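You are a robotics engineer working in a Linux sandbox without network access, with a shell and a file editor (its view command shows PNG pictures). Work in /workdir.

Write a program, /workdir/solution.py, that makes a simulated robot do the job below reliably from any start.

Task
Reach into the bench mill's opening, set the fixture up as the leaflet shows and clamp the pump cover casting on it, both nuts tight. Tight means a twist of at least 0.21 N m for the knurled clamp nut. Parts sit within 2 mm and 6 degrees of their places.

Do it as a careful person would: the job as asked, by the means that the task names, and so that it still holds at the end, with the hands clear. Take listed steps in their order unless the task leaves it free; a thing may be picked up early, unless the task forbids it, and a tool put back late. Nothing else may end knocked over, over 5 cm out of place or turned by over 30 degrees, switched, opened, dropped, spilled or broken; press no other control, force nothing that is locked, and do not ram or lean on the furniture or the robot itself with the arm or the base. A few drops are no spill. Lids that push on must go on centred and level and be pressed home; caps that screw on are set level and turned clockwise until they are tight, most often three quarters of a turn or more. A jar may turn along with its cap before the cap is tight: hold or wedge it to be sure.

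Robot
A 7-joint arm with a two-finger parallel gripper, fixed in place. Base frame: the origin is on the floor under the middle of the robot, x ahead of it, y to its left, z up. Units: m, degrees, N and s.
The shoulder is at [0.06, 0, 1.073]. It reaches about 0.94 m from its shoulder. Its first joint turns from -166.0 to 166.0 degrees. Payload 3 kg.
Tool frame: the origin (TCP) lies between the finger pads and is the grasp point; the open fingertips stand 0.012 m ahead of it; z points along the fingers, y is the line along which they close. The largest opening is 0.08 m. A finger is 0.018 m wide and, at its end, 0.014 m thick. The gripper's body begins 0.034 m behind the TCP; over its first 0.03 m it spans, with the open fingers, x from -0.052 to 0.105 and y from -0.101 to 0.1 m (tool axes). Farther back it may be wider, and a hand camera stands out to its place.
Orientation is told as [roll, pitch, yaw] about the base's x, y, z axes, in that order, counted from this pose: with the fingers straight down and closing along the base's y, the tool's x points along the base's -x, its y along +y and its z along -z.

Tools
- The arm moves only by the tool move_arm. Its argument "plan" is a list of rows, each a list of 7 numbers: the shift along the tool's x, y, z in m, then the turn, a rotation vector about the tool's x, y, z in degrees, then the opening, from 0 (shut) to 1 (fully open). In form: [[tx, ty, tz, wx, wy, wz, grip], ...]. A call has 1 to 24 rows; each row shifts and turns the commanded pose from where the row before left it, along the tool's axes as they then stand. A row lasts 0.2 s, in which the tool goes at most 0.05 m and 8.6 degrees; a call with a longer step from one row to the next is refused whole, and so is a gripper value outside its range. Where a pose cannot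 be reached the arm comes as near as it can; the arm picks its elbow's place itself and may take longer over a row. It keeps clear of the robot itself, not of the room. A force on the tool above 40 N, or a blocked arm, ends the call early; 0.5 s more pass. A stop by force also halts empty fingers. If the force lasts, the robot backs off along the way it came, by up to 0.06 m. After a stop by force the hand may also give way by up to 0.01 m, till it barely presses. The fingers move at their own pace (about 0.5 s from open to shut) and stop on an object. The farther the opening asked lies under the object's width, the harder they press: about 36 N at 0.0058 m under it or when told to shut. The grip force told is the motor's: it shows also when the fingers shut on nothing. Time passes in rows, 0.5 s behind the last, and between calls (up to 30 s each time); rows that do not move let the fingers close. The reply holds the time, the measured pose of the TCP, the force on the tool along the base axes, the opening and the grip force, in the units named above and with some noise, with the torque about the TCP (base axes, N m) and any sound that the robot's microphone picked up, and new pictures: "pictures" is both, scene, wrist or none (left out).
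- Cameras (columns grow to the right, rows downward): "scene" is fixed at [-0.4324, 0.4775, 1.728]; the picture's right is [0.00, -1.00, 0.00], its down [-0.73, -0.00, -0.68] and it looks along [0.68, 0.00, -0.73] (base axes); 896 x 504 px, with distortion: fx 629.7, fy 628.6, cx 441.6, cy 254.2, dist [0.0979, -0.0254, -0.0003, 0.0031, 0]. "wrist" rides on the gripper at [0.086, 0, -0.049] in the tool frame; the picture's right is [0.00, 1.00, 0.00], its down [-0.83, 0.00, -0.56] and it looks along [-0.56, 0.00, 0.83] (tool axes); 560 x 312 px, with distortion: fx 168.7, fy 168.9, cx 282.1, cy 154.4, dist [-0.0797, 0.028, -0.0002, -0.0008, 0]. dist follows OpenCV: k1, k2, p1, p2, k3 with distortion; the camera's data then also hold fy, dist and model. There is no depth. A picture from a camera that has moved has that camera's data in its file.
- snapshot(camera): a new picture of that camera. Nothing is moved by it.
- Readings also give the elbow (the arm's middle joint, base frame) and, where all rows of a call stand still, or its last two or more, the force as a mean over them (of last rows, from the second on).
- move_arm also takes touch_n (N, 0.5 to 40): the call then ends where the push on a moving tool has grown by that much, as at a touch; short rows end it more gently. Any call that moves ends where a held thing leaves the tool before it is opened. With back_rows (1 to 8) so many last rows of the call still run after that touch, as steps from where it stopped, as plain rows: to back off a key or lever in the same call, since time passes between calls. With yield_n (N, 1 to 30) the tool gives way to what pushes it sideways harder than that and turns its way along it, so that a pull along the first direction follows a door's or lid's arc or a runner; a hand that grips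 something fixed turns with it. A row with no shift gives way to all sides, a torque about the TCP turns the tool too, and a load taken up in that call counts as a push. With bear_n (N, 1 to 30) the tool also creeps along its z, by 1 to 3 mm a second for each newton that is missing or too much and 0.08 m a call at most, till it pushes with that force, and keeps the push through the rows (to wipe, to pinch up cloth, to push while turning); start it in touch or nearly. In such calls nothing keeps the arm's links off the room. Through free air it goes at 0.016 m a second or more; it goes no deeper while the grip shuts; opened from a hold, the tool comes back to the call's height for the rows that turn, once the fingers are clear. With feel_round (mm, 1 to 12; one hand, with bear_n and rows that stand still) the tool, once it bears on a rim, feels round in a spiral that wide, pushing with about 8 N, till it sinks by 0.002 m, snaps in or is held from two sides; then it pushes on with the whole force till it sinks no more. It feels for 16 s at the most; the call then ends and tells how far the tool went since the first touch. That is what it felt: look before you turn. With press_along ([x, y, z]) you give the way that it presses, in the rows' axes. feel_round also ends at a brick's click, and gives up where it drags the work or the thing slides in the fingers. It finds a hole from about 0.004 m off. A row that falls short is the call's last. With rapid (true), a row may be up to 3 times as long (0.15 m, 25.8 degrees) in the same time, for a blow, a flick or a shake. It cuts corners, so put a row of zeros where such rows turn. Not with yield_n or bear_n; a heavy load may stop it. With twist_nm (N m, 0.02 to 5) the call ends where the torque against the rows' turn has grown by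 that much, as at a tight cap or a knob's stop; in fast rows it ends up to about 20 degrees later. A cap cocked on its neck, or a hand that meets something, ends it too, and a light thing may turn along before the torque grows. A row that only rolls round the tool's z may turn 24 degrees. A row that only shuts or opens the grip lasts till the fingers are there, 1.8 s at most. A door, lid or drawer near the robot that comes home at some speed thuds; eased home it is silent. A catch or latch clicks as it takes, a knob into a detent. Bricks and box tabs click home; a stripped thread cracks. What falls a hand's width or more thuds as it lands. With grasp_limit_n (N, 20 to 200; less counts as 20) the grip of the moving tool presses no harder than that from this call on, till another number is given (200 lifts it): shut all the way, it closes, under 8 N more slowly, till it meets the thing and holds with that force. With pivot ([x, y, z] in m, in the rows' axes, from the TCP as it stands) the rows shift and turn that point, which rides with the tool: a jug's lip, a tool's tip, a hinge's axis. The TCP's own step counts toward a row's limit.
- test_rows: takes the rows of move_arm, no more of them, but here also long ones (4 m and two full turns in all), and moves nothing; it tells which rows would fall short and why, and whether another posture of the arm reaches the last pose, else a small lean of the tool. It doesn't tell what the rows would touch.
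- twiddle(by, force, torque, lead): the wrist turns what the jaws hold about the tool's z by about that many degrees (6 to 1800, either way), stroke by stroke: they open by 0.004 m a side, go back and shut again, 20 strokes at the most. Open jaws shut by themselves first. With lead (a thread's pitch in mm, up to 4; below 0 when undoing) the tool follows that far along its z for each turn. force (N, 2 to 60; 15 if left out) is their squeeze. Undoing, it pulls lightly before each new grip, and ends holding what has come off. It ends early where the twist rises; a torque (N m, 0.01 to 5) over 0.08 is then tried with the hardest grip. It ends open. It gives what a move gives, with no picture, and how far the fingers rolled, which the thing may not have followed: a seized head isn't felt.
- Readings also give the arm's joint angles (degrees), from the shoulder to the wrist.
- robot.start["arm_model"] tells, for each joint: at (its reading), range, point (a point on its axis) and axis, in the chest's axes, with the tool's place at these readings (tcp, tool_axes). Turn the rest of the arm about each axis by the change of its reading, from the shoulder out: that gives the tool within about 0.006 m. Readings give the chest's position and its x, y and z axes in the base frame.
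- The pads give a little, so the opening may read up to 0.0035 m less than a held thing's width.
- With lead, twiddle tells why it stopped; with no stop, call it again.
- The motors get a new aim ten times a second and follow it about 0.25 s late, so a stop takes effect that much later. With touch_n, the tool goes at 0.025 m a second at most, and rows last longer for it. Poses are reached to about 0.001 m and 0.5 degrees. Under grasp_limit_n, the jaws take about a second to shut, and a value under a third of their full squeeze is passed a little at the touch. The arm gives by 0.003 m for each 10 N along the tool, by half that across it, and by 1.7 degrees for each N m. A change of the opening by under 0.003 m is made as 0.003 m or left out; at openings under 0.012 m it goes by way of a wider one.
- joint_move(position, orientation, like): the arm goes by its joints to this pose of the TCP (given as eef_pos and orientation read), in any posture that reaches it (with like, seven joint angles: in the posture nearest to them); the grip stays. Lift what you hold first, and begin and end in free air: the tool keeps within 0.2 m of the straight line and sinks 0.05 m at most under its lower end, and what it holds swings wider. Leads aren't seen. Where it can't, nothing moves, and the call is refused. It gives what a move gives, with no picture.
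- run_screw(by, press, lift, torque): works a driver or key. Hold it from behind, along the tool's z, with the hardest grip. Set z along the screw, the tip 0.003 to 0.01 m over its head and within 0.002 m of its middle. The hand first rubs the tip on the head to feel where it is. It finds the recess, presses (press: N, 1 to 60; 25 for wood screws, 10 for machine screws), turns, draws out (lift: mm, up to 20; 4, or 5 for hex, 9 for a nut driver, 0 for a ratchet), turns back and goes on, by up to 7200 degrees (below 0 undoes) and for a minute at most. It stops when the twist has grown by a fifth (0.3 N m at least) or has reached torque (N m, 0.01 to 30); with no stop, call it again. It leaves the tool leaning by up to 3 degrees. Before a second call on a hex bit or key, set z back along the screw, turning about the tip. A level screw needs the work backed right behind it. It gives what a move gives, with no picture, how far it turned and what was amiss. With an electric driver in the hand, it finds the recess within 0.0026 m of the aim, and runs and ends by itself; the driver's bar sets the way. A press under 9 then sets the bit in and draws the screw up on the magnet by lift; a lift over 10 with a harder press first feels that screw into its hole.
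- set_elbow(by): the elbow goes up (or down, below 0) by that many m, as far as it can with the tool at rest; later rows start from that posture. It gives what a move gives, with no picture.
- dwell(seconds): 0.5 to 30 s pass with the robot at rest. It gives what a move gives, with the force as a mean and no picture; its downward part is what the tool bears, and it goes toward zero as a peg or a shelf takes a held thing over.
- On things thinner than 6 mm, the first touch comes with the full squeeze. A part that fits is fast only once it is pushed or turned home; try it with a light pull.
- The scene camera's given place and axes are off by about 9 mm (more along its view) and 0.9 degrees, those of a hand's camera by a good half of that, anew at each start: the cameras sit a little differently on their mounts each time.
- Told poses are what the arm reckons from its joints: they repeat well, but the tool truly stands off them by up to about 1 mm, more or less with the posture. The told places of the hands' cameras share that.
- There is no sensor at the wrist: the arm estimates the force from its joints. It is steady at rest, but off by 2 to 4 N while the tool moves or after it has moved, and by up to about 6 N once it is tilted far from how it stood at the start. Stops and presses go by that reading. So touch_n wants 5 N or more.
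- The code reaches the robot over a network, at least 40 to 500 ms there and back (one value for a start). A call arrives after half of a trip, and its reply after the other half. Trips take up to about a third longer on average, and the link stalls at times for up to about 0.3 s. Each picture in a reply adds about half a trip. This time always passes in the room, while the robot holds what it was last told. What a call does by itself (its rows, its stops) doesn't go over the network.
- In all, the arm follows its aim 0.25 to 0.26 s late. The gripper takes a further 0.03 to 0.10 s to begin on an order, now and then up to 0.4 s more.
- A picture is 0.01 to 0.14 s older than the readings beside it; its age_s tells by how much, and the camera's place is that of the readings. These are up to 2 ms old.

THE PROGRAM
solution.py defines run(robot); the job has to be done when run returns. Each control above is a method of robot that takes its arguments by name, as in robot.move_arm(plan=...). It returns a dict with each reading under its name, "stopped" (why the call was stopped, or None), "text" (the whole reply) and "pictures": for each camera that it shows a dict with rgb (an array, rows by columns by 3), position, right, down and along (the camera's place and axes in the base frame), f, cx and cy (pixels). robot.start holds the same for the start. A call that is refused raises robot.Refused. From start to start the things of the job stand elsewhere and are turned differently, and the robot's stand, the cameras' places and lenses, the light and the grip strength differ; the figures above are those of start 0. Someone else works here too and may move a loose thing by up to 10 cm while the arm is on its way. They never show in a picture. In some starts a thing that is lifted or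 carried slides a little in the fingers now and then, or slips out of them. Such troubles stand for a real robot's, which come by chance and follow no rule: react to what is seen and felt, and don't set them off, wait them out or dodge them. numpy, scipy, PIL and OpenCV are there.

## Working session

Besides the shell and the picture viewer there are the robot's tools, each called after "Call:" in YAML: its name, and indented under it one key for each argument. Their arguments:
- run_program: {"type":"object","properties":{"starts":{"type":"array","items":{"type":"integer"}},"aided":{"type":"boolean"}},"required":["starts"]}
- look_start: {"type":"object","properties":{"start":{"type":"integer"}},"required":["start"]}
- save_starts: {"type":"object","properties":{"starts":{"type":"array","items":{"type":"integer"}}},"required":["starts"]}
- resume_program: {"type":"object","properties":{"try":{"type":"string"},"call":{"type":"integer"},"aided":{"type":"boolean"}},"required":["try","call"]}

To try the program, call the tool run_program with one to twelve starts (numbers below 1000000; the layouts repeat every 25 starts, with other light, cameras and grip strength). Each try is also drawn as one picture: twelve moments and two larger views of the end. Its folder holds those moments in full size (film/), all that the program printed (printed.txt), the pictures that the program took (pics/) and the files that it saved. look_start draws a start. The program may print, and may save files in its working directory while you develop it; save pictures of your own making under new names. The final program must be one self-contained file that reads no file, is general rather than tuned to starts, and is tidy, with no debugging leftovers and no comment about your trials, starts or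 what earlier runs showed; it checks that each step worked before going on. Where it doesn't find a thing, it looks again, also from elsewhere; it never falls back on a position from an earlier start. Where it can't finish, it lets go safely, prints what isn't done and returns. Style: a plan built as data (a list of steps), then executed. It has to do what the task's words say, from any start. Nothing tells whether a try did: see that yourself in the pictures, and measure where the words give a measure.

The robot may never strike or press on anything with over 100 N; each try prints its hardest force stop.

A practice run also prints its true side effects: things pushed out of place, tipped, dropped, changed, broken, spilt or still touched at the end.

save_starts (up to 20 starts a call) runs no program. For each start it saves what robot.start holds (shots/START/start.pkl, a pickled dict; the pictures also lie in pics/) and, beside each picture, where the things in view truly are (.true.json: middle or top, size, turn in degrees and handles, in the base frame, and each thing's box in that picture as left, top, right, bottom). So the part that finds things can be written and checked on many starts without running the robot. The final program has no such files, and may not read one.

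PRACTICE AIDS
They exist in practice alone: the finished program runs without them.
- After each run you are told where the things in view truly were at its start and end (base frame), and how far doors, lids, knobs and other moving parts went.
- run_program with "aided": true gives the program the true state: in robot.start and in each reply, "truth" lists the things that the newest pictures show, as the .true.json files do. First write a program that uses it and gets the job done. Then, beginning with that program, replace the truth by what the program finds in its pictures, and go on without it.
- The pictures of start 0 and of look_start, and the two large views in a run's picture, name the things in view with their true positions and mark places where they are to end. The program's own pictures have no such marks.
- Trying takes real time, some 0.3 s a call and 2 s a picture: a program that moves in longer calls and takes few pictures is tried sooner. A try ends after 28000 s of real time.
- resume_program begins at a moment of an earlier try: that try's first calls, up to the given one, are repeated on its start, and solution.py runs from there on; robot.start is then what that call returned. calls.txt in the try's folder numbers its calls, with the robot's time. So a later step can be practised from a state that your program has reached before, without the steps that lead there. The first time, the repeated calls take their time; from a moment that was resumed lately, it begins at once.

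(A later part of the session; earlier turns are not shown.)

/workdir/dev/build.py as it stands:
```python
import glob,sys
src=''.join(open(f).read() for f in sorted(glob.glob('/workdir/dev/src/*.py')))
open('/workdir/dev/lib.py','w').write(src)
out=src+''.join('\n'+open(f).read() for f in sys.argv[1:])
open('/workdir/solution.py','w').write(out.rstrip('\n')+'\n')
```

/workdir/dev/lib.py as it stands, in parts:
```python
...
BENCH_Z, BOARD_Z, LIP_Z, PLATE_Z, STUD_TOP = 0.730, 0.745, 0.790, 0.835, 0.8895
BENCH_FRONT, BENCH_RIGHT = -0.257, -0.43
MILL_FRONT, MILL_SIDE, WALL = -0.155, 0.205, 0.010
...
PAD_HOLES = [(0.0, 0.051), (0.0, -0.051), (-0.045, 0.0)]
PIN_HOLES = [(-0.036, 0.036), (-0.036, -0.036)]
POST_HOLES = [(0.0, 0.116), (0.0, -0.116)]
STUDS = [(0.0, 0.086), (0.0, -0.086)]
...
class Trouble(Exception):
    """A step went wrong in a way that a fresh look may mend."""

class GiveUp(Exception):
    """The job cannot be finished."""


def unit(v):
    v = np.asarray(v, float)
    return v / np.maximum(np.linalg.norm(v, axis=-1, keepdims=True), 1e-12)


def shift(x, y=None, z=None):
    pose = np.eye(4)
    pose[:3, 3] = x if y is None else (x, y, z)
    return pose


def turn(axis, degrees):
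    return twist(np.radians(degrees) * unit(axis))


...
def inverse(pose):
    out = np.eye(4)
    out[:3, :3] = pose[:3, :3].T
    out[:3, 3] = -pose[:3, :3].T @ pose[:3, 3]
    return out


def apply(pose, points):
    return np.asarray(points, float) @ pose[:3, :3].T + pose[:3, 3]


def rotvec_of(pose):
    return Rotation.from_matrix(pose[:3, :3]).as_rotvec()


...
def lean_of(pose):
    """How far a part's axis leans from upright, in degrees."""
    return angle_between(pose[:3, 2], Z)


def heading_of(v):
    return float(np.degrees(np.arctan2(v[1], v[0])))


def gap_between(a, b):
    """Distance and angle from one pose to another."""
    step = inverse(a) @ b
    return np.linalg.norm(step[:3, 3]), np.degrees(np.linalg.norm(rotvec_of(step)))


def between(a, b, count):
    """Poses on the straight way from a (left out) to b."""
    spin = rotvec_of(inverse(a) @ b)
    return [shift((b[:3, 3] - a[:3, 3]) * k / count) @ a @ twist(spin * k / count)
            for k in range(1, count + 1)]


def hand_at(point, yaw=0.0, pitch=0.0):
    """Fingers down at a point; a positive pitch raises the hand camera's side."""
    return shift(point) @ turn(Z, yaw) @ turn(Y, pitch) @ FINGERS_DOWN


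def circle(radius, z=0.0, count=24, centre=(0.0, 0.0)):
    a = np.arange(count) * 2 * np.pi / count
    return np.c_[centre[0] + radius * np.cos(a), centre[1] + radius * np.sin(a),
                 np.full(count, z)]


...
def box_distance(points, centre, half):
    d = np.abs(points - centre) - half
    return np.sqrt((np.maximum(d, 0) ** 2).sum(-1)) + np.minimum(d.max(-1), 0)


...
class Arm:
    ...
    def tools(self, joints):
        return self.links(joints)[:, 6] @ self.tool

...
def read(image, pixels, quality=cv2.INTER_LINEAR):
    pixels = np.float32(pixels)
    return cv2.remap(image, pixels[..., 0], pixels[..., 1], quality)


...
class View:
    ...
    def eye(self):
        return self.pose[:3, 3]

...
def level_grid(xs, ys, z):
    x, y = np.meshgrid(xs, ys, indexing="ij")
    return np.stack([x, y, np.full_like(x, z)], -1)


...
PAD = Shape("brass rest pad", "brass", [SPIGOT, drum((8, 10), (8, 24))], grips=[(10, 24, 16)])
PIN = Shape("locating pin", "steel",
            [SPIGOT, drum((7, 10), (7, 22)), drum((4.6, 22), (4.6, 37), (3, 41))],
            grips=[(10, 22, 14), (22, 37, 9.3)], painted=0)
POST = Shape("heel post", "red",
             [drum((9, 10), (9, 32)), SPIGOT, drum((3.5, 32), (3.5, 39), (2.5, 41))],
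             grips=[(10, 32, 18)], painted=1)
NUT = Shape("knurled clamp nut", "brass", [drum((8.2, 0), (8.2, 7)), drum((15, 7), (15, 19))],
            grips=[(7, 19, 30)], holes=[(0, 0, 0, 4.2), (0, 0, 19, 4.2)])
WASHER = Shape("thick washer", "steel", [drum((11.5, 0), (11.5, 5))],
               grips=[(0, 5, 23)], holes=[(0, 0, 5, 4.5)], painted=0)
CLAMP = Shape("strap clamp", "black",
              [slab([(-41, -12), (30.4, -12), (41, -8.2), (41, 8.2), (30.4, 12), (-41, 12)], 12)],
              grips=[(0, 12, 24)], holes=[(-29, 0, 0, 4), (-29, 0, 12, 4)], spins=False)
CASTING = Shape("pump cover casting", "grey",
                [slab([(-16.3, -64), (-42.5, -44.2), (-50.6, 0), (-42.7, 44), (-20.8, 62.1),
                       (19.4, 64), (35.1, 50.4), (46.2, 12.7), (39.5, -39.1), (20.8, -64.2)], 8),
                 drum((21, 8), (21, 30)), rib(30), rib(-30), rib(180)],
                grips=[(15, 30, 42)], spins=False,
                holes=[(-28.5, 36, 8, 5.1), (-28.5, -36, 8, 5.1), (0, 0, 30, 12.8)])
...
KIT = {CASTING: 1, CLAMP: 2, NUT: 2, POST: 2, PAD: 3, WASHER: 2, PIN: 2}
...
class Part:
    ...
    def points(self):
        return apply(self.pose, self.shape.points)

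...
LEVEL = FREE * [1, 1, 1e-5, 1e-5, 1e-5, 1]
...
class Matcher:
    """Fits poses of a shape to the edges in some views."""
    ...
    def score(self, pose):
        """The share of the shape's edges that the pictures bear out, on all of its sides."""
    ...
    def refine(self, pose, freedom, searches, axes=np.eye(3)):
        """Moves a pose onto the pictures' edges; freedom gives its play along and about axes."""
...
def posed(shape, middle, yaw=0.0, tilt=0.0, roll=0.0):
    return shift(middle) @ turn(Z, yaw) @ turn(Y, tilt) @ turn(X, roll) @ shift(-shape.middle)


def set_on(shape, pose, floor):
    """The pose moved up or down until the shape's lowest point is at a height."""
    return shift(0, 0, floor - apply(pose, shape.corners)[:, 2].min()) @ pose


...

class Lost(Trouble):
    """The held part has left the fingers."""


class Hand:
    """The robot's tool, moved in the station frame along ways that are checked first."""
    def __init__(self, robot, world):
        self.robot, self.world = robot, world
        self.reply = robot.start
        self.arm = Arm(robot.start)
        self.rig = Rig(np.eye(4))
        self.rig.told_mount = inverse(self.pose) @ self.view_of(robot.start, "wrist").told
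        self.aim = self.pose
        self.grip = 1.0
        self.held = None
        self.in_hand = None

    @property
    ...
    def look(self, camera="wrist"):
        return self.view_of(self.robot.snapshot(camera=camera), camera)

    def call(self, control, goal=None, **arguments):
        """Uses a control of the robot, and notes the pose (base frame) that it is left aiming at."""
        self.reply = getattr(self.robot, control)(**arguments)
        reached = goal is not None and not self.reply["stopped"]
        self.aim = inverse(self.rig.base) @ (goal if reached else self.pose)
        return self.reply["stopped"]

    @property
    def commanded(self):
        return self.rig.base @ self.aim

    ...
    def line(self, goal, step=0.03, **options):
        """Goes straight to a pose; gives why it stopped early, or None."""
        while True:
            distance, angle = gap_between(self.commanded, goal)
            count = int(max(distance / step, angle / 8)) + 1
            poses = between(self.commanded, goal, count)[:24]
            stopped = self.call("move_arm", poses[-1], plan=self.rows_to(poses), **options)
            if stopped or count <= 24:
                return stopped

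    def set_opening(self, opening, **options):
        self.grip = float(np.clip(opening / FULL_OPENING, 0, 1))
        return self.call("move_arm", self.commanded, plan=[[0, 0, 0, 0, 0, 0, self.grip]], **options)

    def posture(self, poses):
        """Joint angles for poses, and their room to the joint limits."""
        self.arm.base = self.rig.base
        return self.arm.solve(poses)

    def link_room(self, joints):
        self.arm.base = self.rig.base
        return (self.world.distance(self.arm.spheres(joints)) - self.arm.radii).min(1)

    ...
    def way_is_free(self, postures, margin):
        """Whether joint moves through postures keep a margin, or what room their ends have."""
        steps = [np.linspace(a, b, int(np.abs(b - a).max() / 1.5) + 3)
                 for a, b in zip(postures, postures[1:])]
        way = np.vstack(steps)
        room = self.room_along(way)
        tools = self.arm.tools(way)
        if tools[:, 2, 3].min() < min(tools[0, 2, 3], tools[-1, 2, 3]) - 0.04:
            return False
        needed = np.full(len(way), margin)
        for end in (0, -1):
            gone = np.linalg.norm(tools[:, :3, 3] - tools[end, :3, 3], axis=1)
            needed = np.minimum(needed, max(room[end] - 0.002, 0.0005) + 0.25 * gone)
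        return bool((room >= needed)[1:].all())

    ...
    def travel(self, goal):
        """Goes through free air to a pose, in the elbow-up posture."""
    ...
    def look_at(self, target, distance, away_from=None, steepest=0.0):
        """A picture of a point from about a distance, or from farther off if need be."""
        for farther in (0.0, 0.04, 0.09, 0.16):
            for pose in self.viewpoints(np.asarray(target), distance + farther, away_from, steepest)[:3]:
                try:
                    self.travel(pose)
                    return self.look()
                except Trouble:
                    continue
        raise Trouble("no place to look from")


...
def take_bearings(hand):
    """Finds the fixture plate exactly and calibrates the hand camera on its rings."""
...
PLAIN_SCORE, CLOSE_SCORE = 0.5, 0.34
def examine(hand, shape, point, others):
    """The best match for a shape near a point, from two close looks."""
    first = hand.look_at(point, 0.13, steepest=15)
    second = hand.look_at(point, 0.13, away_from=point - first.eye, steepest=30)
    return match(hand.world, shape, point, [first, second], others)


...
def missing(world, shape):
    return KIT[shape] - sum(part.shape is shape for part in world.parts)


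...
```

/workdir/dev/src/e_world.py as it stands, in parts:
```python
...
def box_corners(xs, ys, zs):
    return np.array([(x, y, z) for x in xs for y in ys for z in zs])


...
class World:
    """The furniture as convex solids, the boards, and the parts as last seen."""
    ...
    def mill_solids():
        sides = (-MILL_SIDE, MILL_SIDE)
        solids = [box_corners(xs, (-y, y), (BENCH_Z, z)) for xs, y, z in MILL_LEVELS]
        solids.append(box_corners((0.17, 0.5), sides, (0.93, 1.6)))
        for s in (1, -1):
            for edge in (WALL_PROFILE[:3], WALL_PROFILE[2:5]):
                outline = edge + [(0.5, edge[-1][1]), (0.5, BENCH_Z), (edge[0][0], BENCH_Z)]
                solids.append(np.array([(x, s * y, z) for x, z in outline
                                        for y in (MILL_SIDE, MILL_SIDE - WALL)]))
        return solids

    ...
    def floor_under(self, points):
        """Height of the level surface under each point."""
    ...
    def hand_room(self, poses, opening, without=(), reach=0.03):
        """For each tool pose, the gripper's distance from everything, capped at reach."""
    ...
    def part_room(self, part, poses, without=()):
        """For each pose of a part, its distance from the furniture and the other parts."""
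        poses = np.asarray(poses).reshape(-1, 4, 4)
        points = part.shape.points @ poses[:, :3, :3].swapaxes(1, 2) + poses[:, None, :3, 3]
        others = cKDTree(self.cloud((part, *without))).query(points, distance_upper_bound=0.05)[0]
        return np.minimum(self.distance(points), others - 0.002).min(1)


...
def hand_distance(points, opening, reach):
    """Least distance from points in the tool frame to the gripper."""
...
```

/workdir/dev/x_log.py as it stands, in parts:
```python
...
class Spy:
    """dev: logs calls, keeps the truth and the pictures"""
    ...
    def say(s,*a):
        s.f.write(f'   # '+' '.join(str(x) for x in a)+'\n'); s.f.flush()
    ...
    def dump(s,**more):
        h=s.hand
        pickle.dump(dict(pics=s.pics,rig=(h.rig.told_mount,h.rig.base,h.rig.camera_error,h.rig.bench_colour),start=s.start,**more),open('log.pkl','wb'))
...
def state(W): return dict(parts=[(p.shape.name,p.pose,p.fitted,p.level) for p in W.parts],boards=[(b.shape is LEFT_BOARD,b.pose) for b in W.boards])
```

View /workdir/runs/013_start0/film.png

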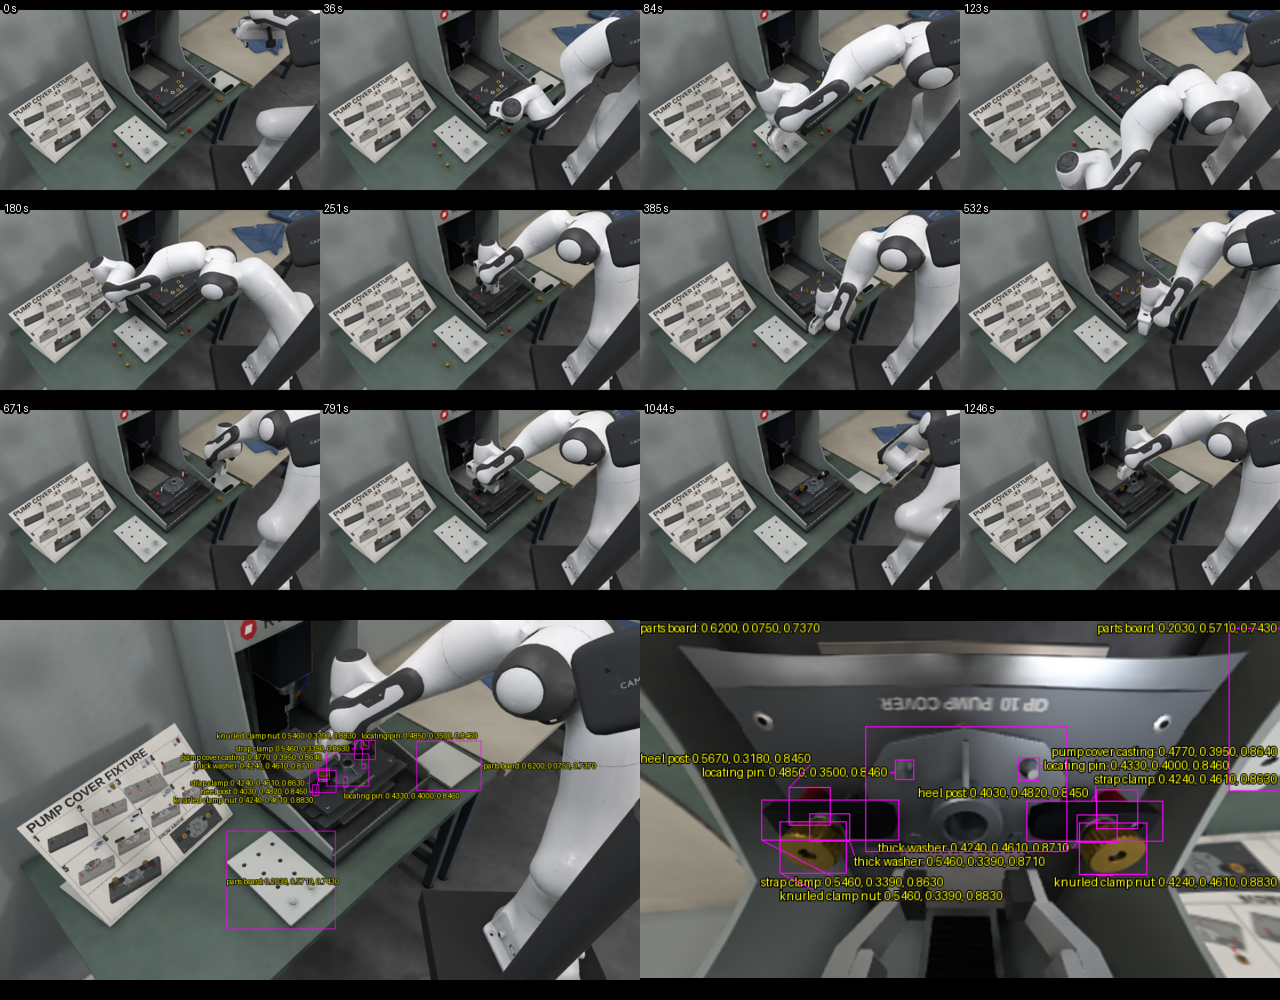

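```bash
cd /workdir/dev
python - <<'EOF'
def sub(p,a,b):
    s=open(p).read(); assert a in s,(p,a); open(p,'w').write(s.replace(a,b))
sub('src/e_world.py','''        solids.append(box_corners((0.17, 0.5), sides, (0.93, 1.6)))
''','''        solids.append(box_corners((0.17, 0.5), sides, (0.93, 1.6)))
        solids += [np.vstack([circle(0.004, z, 6, xy) for z in (PLATE_Z, STUD_TOP)]) for xy in STUDS]
''')
s=open('src/h_hand.py').read()
s=s.replace('''class Lost(Trouble):
    """The held part has left the fingers."""


''','')
s=s.replace('''        self.aim = inverse(self.rig.base) @ (goal if reached else self.pose)
        return self.reply["stopped"]
''','''        self.aim = inverse(self.rig.base) @ (goal if reached else self.pose)
        if self.held and self.opening < self.held_width - 0.005:
            self.held = None
            raise Lost("the part left the fingers")
        return self.reply["stopped"]
''')
s=s.replace('''        self.in_hand = None
''','''        self.held_width = 0.0
        self.in_hand = np.eye(4)
''')
s=s.replace('''        needed = np.full(len(way), margin)
''','''        if self.held and tools[:, 0, 3].min() < min(*tools[[0, -1], 0, 3], BENCH_FRONT + 0.05) - 0.005:
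            return False
        needed = np.full(len(way), margin)
''')
s=s.replace('''            except Trouble:
                    continue
        raise Trouble("no place''','''            except Trouble:
                    continue
        raise Trouble("no place''')
open('src/h_hand.py','w').write(s)
sub('src/c_geom.py','''class GiveUp(Exception):''','''class Lost(Trouble):
    """A part is not where it was believed to be."""


class GiveUp(Exception):''')
EOF
cat > src/j_grasp.py <<'EOF'
# ---------------------------------------------------------------- choosing how to hold a part

PAD_MIDDLE, PAD_HALF = np.array([0, 0, 0.0025]), np.array([0.009, 1, 0.0095])
APPROACH = 0.045


@dataclass(eq=False)
class Grasp:
    """The tool's pose in a part's frame, and the part's width between the fingers."""
    tool: np.ndarray
    width: float
    cost: float


def pinches(bottom, top, pitch):
    """Tool poses at a pitch whose pads touch enough of a stretch of a part's axis, with costs."""
    line = np.linspace((0, 0, bottom), (0, 0, top), 40)
    asides = (0.0, 0.004, -0.004, 0.008, -0.008) if abs(pitch) > 12 else (0.0,)
    for aside, z in product(asides, np.arange(bottom - 0.0075, top + 0.01, 0.002)):
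        tool = hand_at((aside, 0, z), 0, pitch)
        local = apply(inverse(tool), line)
        touching = local[box_distance(local, PAD_MIDDLE, PAD_HALF) < 0]
        length = len(touching) / len(line) * (top - bottom)
        if length > min(0.006, 0.8 * (top - bottom)) and touching[:, 2].mean() > 0.002:
            short = max(0, 1 - length / min(0.011, 0.9 * (top - bottom)))
            yield tool, abs(pitch) / 12 + 100 * abs(touching[:, 0].mean()) + 3 * short


@lru_cache(maxsize=None)
def grasps_of(shape):
    """The ways to pinch a shape, the best first; for a round one, only those from one side."""
    grasps = []
    along = (0.0, 0.014, -0.014, 0.026, -0.026) if shape is CLAMP else (0.0,)
    yaws = (0,) if shape.spins else (0, 180) if shape is CLAMP else range(0, 360, 15)
    pitches = range(-150, 151, 5) if shape.spins else range(-60, 61, 10)
    for (rank, (bottom, top, width)), pitch in product(enumerate(shape.grips), pitches):
        for (tool, cost), x, yaw in product(pinches(bottom, top, pitch), along, yaws):
            pose = shift(x, 0, 0) @ turn(Z, yaw) @ tool
            if hand_distance(apply(inverse(pose), shape.points), width + 0.005, 0.003) > 0.002:
                grasps.append(Grasp(pose, width, cost + 0.2 * rank + 50 * abs(x)))
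    return sorted(grasps, key=lambda grasp: grasp.cost)


def spins_of(shape, pose, step=15):
    """The poses that look the same as a part's pose; the first has its y axis level."""
    if not shape.spins:
        return [pose]
    level = pose @ turn(Z, heading_of(pose[2, :2]) if lean_of(pose) > 0.5 else 0)
    return [level @ turn(Z, angle) for angle in range(0, 360, step)]


def backed_off(poses, distance):
    """Tool poses drawn back as nearly upward as fingers can go that straddle a part."""
    poses = np.array(poses)
    closing = poses[..., :3, 1]
    poses[..., :3, 3] += distance * unit(Z - closing * closing[..., 2:])
    return poses


def stand_costs(hand, poses, opening, without):
    """How awkward each tool pose and the way out of it are; infinite where they can't be had."""
    world, costs = hand.world, np.full(len(poses), np.inf)
    free = np.flatnonzero((poses[:, 2, 2] < -0.35) & (np.abs(poses[:, 2, 1]) < 0.5))
    below = world.hand_room(poses[free], opening, without, 0.003)
    free, below = free[below > 0.0003], below[below > 0.0003]
    if not len(free):
        return costs
    poses = poses[free]
    beside = np.min([world.hand_room(backed_off(poses, gone), opening, without, 0.008)
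                     for gone in (0.004, 0.02, APPROACH)], axis=0)
    joints, limits = hand.posture(np.vstack([poses, backed_off(poses, APPROACH)]))
    limits, links = (values.reshape(2, -1).min(0) for values in (limits, hand.link_room(joints)))
    cost = ((0.004 / np.maximum(beside, 1e-4)) ** 2 + 0.0004 / below
            + np.maximum(0, 20 - limits) / 10 + poses[:, 2, 2] + 1)
    costs[free] = np.where((beside > 0.001) & (limits > 2) & (links > 0.003), cost, np.inf)
    return costs


@dataclass
class Carry:
    """A grasp, the part's pose for taking it so, and its pose where it is left."""
    grasp: Grasp
    start: np.ndarray
    end: np.ndarray
    cost: float


class Planner:
    """Looks for ways to carry one part, as though some others were not there."""

    def __init__(self, hand, part, without=()):
        self.hand, self.part, self.without = hand, part, (part, *without)
        self.starts = np.array(spins_of(part.shape, part.pose))
        self.known = {}

    def taking(self, grasp):
        if grasp not in self.known:
            self.known[grasp] = stand_costs(self.hand, self.starts @ grasp.tool,
                                            grasp.width + 0.007, self.without)
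        return self.known[grasp]

    def carry_to(self, ends, extra=0.0, worst=20.0):
        """The least awkward carry to one of some poses, each with an extra cost, or None."""
        best, ends = None, np.array(ends)
        for grasp in grasps_of(self.part.shape):
            if grasp.cost + 0.8 > worst or not len(ends):
                break
            taking = self.taking(grasp)
            if grasp.cost + taking.min() + 0.4 > worst:
                continue
            leaving = extra + stand_costs(self.hand, ends @ grasp.tool, grasp.width + 0.005, (self.part,))
            cost = grasp.cost + taking.min() + leaving.min()
            if cost < worst:
                best, worst = Carry(grasp, self.starts[taking.argmin()], ends[leaving.argmin()], cost), cost
        return best


def free_spots(world, part, count=5):
    """Level places on the bench or a board with room all round, and their costs."""
    grid = level_grid(np.arange(-0.19, 0.06, 0.015), np.arange(-0.38, 0.5, 0.015), 0.0).reshape(-1, 3)
    grid = grid[np.abs(grid[:, 1]) > MILL_SIDE + 0.07]
    grid[:, 2] = world.floor_under(grid)
    flat = np.ptp(world.floor_under(grid[:, None] + circle(part.shape.reach + 0.008)), axis=1) == 0
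    things = [other.points() for other in world.parts if other is not part] + world.pegs
    things += [apply(board.pose, board.shape.holes[:, :3]) for board in world.boards]
    room = cKDTree(np.vstack(things)[:, :2]).query(grid[:, :2])[0] - part.shape.reach
    costs = 0.02 / np.maximum(room, 1e-4) + np.linalg.norm(grid - part.middle, axis=1)
    spots = []
    for k in np.argsort(costs):
        if flat[k] and room[k] > 0.008 and all(np.linalg.norm(grid[k] - s) > 0.05 for s, _ in spots):
            spots.append((grid[k], costs[k]))
    return spots[:count]


def resting_places(world, part, tilts):
    """Poses in which a part could be put down at some tilts, and their costs."""
    shape, places = part.shape, []
    for (spot, cost), tilt, yaw in product(free_spots(world, part), tilts, range(0, 360, 30)):
        pose = set_on(shape, posed(shape, spot, yaw, tilt), spot[2])
        sides = [pose, pose @ turn(Z, 180)] if tilt else [pose]
        places += [(side, cost + abs(tilt - tilts[0]) / 8) for side in sides]
    return [pose for pose, _ in places], np.array([cost for _, cost in places])


def plan_tidying(planner):
    """A carry that leaves a part in the open and nearer to upright, or None."""
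    world, part = planner.hand.world, planner.part
    choices = [(0,), (0, 6)] if lean_of(part.pose) < 110 else []
    if part.shape.spins and lean_of(part.pose) > 100:
        choices.append((90, 97))
    for tilts in choices:
        carry = planner.carry_to(*resting_places(world, part, tilts), worst=25.0)
        if carry:
            return carry
    return None


EOF
cat > src/k_work.py <<'EOF'
# ---------------------------------------------------------------- handling one part

SEEN_SCORE = 0.25
ACROSS = np.array([0.01, 1e-7, 0.01, 1e-6, 0.2, 1e-6])
STILL = [[0.0] * 7] * 2


def others_than(world, part):
    return [other for other in world.parts if other is not part]


def look_again(hand, part):
    """Measures a loose part from close by."""
    found = examine(hand, part.shape, part.middle, others_than(hand.world, part))
    if found.score < CLOSE_SCORE - 0.04:
        raise Lost(f"the {part.shape.name} is no longer where it was")
    part.pose, part.score, part.level = found.pose, found.score, found.level


def widest_opening(hand, pose, width, without):
    """The opening for passing round a part that leaves the most room on both sides of the fingers."""
    spares = np.arange(0.005, 0.0181, 0.001)
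    rooms = [min(spare / 2, *hand.world.hand_room(backed_off([pose] * 2, np.c_[[0.004, 0.02]]),
                                                  width + spare, without)) for spare in spares]
    return width + spares[np.argmax(np.round(rooms, 4))]


def take(hand, part, carry):
    """Picks a part up, after a last look that it still lies as planned."""
    world, grasp = hand.world, carry.grasp
    hand.set_opening(widest_opening(hand, carry.start @ grasp.tool, grasp.width, (part,)))
    hand.travel(backed_off(carry.start @ grasp.tool, APPROACH))
    matcher = Matcher(world, part.shape, [hand.look()], others_than(world, part))
    pose = matcher.refine(carry.start, LEVEL, [0.003, 0.0])
    if matcher.score(pose) < SEEN_SCORE or gap_between(pose, carry.start)[0] > 0.004:
        raise Trouble(f"the {part.shape.name} does not lie as it did")
    pose = between(carry.start, pose, 2)[0]
    goal = pose @ grasp.tool
    hand.line(backed_off(goal, 0.025), touch_n=8)
    hand.line(goal, step=0.003, touch_n=7)
    if gap_between(hand.pose, goal)[0] > 0.003:
        raise Trouble(f"the hand met something on its way to the {part.shape.name}")
    in_hand = inverse(hand.pose) @ pose
    hand.set_opening(0.0)
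    if not -0.004 < hand.opening - grasp.width < 0.002:
        raise Trouble(f"the fingers did not close on the {part.shape.name} as they should")
    centring = inverse(grasp.tool)[1, 3] - in_hand[1, 3]
    hand.held, hand.held_width, hand.in_hand = part, grasp.width, shift(0, centring, 0) @ in_hand
    hand.line(shift(0, 0, 0.03) @ hand.commanded, step=0.01)


def check_hold(hand):
    """Looks whether the held part has slid between the fingers, and notes how it lies now."""
    part, view = hand.held, hand.look()
    matcher = Matcher(hand.world, part.shape, [view])
    believed = view.tool @ hand.in_hand
    trials = [matcher.refine(view.tool @ shift(0, 0, slide) @ turn(Y, tilt) @ hand.in_hand, ACROSS,
                             [0.004, 0.002, 0.0, 0.0], view.tool[:3, :3])
              for slide, tilt in product((0.0, 0.005), (0, -12, 12))]
    pose = max(trials, key=matcher.score)
    distance, angle = gap_between(believed, pose)
    note("hold", part.shape.name, matcher.score(believed), matcher.score(pose),
         (inverse(view.tool) @ pose - hand.in_hand)[:3, 3] * 1e3,
         np.degrees(rotvec_of(inverse(view.tool) @ pose @ inverse(hand.in_hand)))[1])
    if (distance > 0.002 or angle > 3) and matcher.score(pose) > matcher.score(believed) + 0.15:
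        hand.in_hand = inverse(view.tool) @ pose


def bring_over(hand, end, height):
    """Carries the held part to a height over the pose in which it is to be left."""
    over = shift(0, 0, height) @ end
    hand.travel(over @ inverse(hand.in_hand))
    check_hold(hand)
    hand.line(over @ inverse(hand.in_hand), touch_n=8)


def height_over(hand, end):
    return (hand.pose @ hand.in_hand)[2, 3] - end[2, 3]


def lower(hand, end, beyond):
    """Lowers the held part gently until it touches, or is a little beyond a pose."""
    hand.line(shift(0, 0, -beyond) @ end @ inverse(hand.in_hand), step=0.002, touch_n=6)


def let_go(hand):
    """Opens the fingers where they are and draws them back."""
    part, hand.held = hand.held, None
    part.pose = hand.pose @ hand.in_hand
    hand.set_opening(min(widest_opening(hand, hand.pose, hand.held_width, (part,)), hand.held_width + 0.012))
    hand.line(backed_off(hand.commanded, APPROACH), step=0.01)


def put_down(hand, end):
    bring_over(hand, end, 0.02)
    lower(hand, end, 0.004)
    let_go(hand)


def work_home(hand, end, lead_in):
    """Lowers the held part into its place, feeling round for the fit; gives whether it is home."""
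    for spiral in (3, 6):
        bring_over(hand, end, lead_in + 0.012)
        lower(hand, end, 0.001)
        for _ in range(3):
            before = height_over(hand, end)
            if before < 0.0015:
                return True
            hand.call("move_arm", plan=STILL, bear_n=10, feel_round=spiral,
                      press_along=(-hand.pose[2, :3]).tolist())
            if height_over(hand, end) > before - 0.001:
                break
        if height_over(hand, end) < 0.0035:
            return True
        hand.line(shift(0, 0, lead_in + 0.012 - height_over(hand, end)) @ hand.commanded, step=0.004)
    return False


def shows_at(hand, part, pose, views):
    matcher = Matcher(hand.world, part.shape, views, others_than(hand.world, part))
    found = matcher.refine(pose, LEVEL, [0.002, 0.0])
    distance, angle = gap_between(pose, found)
    note("seat", part.shape.name, matcher.score(found), distance * 1e3, angle)
    return matcher.score(found) > SEEN_SCORE and distance < 0.002 and (part.shape.spins or angle < 4)


def confirm(hand, part, pose):
    """Notes a part as fitted if the pictures show it in a pose, from here or from elsewhere."""
    middle, view = apply(pose, part.shape.middle), hand.look()
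    for attempt in range(3):
        if shows_at(hand, part, pose, [view]):
            part.pose, part.fitted = pose, True
            return
        if attempt < 2:
            view = hand.look_at(middle, 0.12, away_from=middle - view.eye, steepest=40)
    part.fitted = False
    raise Trouble(f"the {part.shape.name} does not sit in its place")


EOF
cat > src/l_job.py <<'EOF'
# ---------------------------------------------------------------- the steps

NUT_TORQUE, THREAD_PITCH, THREAD_LENGTH = 0.4, 1.25, 0.008


def loose_parts(hand, shape):
    """The parts of a shape that are still to be fitted, those with the most room first."""
    def room(part):
        return hand.world.part_room(part, shift(0, 0, 0.02) @ part.pose)[0] - lean_of(part.pose) / 5000
    return sorted((p for p in hand.world.parts if p.shape is shape and not p.fitted), key=room)[::-1]


def tidy(hand, part, carry):
    take(hand, part, carry)
    put_down(hand, carry.end)


def clear_way(hand, part):
    """Moves aside the nearest loose part that can be taken; gives whether there was one."""
    near = [p for p in others_than(hand.world, part)
            if not p.fitted and p.distance(part.middle) < 0.11]
    near.sort(key=lambda p: p.distance(part.middle))
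    if not near or not plan_tidying(Planner(hand, part, near)):
        return False
    culprits = [p for p in near if plan_tidying(Planner(hand, part, [p]))]
    for other in culprits + [p for p in near if p not in culprits]:
        look_again(hand, other)
        carry = plan_tidying(Planner(hand, other))
        if carry:
            tidy(hand, other, carry)
            return True
    return False


def fetch(hand, step):
    """Takes a part so that it can go straight to its place, tidying first where that is needed."""
    for _ in range(6):
        parts, planners = loose_parts(hand, step.shape), []
        if not parts:
            raise Lost(f"no loose {step.shape.name} has been found")
        for part in parts:
            look_again(hand, part)
            planners.append(Planner(hand, part))
            carry = planners[-1].carry_to(spins_of(step.shape, step.seat))
            note("plan", part.shape.name, part.middle * 1e3, lean_of(part.pose), part.score, carry and carry.cost)
            if carry:
                take(hand, part, carry)
                return part, carry.end
        for planner in planners:
            carry = plan_tidying(planner)
            note("tidy", carry and carry.cost)
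            if carry:
                tidy(hand, planner.part, carry)
                break
        else:
            if not any(clear_way(hand, part) for part in parts):
                raise Lost(f"no way was found to take the {step.shape.name}")
    raise Trouble(f"the {step.shape.name} could not be set upright")


def fit(hand, step):
    """Puts a part into its place on the fixture."""
    part, end = fetch(hand, step)
    if not work_home(hand, end, step.lead_in):
        raise Trouble(f"the {step.shape.name} would not go home")
    let_go(hand)
    confirm(hand, part, step.seat)


def tighten(hand, step):
    """Runs a nut down its stud until the twist says that it is tight."""
    nut = min((p for p in hand.world.parts if p.shape is NUT and p.fitted),
              key=lambda p: gap_between(p.pose, step.seat)[0])
    hold = hand_at(step.seat[:3, 3] + (nut.pose[2, 3] - step.seat[2, 3] + 0.0175) * Z)
    hand.set_opening(NUT.grips[0, 2] + 0.012)
    hand.travel(backed_off(hold, 0.03))
    if hand.line(hold, step=0.003, touch_n=8):
        raise Trouble("the hand met something on its way to the nut")
    for _ in range(6):
        stopped = hand.call("twiddle", by=1800, force=15, torque=NUT_TORQUE, lead=THREAD_PITCH)
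        if stopped:
            break
    hand.line(backed_off(hand.commanded, APPROACH), step=0.01)
    if "torque asked for" not in (stopped or ""):
        raise Trouble(f"the nut did not come tight: {stopped}")
    confirm(hand, nut, step.seat)


@dataclass
class Step:
    """An action on a part, its pose afterward, and how far above that it meets the fixture."""
    name: str
    action: callable
    shape: Shape
    seat: np.ndarray
    lead_in: float = 0.0


def seat(xy, height, heading=0.0):
    return shift(*xy, PLATE_Z + height) @ turn(Z, heading)


SIDES = ("left", "right")
PLAN = [
    *[Step(f"{where} rest pad", fit, PAD, seat(xy, -0.010), 0.010)
      for where, xy in zip((*SIDES, "front"), PAD_HOLES)],
    *[Step(f"{side} locating pin", fit, PIN, seat(xy, -0.010), 0.010) for side, xy in zip(SIDES, PIN_HOLES)],
    *[Step(f"{side} heel post", fit, POST, seat(xy, -0.010), 0.010) for side, xy in zip(SIDES, POST_HOLES)],
    Step("casting", fit, CASTING, seat((-0.0075, 0), 0.014), 0.017),
    *[Step(f"{side} strap clamp", fit, CLAMP, seat((0, y), 0.022, heading), 0.033)
      for side, y, heading in zip(SIDES, (0.0865, -0.0865), (-90, 90))],
    *[Step(f"{side} washer", fit, WASHER, seat(xy, 0.034), 0.021) for side, xy in zip(SIDES, STUDS)],
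    *[Step(f"{side} nut on its stud", fit, NUT, seat(xy, 0.039 + THREAD_LENGTH), 0.008)
      for side, xy in zip(SIDES, STUDS)],
    *[Step(f"{side} nut tight", tighten, NUT, seat(xy, 0.039)) for side, xy in zip(SIDES, STUDS)],
]


def make_safe(hand):
    """Leaves the hand empty and in free air, putting down what it holds."""
    if hand.held:
        hand.line(shift(0, 0, 0.02) @ hand.commanded, step=0.004, touch_n=15)
        part = hand.held
        for tilts in ((0,), (90,), (180,)):
            ends, costs = resting_places(hand.world, part, tilts)
            costs += stand_costs(hand, np.array(ends) @ inverse(hand.in_hand), hand.held_width + 0.005, (part,))
            if np.isfinite(costs.min()):
                put_down(hand, ends[costs.argmin()])
                return
        raise GiveUp(f"no place was found to put the {part.shape.name} down")
    hand.set_opening(hand.opening + 0.008 * (hand.grip == 0))
    hand.line(backed_off(hand.commanded, 0.03), step=0.005, touch_n=15)


def carry_out(hand, step):
    """Does a step, mending what goes wrong on the way."""
    trouble = None
    for attempt in range(7):
        try:
            if trouble:
                make_safe(hand)
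            if isinstance(trouble, Lost):
                take_stock(hand)
            step.action(hand, step)
            return
        except Trouble as error:
            trouble = error
            print(f"{step.name}: {error}")
    raise GiveUp(str(trouble))


def run(robot):
    hand, to_do = Hand(robot, World()), list(PLAN)
    try:
        take_bearings(hand)
        take_stock(hand)
        while to_do:
            carry_out(hand, to_do[0])
            to_do.pop(0)
        print("The fixture is set up and the casting is clamped.")
    except (GiveUp, Trouble) as reason:
        print(f"Stopped: {reason}. Not done: {', '.join(step.name for step in to_do)}.")
    try:
        make_safe(hand)
        hand.travel(hand_at((-0.2, 0.0, 1.0)))
    except (GiveUp, Trouble) as reason:
        print(f"The arm stays where it is: {reason}.")
EOF
cat > x_run.py <<'EOF'
_S=[]
def note(*a):
    f=lambda x: np.round(np.float64(x),2).tolist() if isinstance(x,(float,np.floating,np.ndarray)) else x
    _S[0].say(*map(f,a))
_run,_Hand,_out,_stock=run,Hand,carry_out,take_stock
def Hand(r,w):
    h=_Hand(r,w); r.hand=h; return h
def carry_out(h,step):
    note('STEP',step.name,'cpu',_t.process_time()-_S[0].t0); _S[0].states[_S[0].n]=state(h.world); _out(h,step)
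def take_stock(h,*a,**k):
    _stock(h,*a,**k); note('stock',' '.join(f'{p.shape.name.split()[-1]}{(p.middle[:2]*1e3).round().astype(int).tolist()}/{lean_of(p.pose):.0f}/{p.score:.2f}' for p in h.world.parts if not p.fitted))
    _S[0].states[_S[0].n]=state(h.world)
    m=[s.name for s in KIT if missing(h.world,s)]
    if m: print('stock: missing',m)
_print=print
def print(*a): note('PRINT',*a); _print(_S[0].n,*[str(x)[:150] for x in a])
def run(robot):
    S=Spy(robot); _S.append(S); S.states={}
    try: _run(S)
    finally: S.dump(states=S.states,**state(S.hand.world))
EOF
python build.py x_log.py x_run.py && python - <<'EOF'
import sys,time; sys.path.insert(0,'/workdir/dev')
from lib import *
for s in KIT:
    t=time.time(); g=grasps_of(s); print(s.name,len(g),round(time.time()-t,2))
EOF
```

```text
pump cover casting 2984 2.39
strap clamp 1884 0.4
knurled clamp nut 1113 0.52
heel post 1798 0.71
brass rest pad 1229 0.46
thick washer 909 0.32
locating pin 1466 0.97
```

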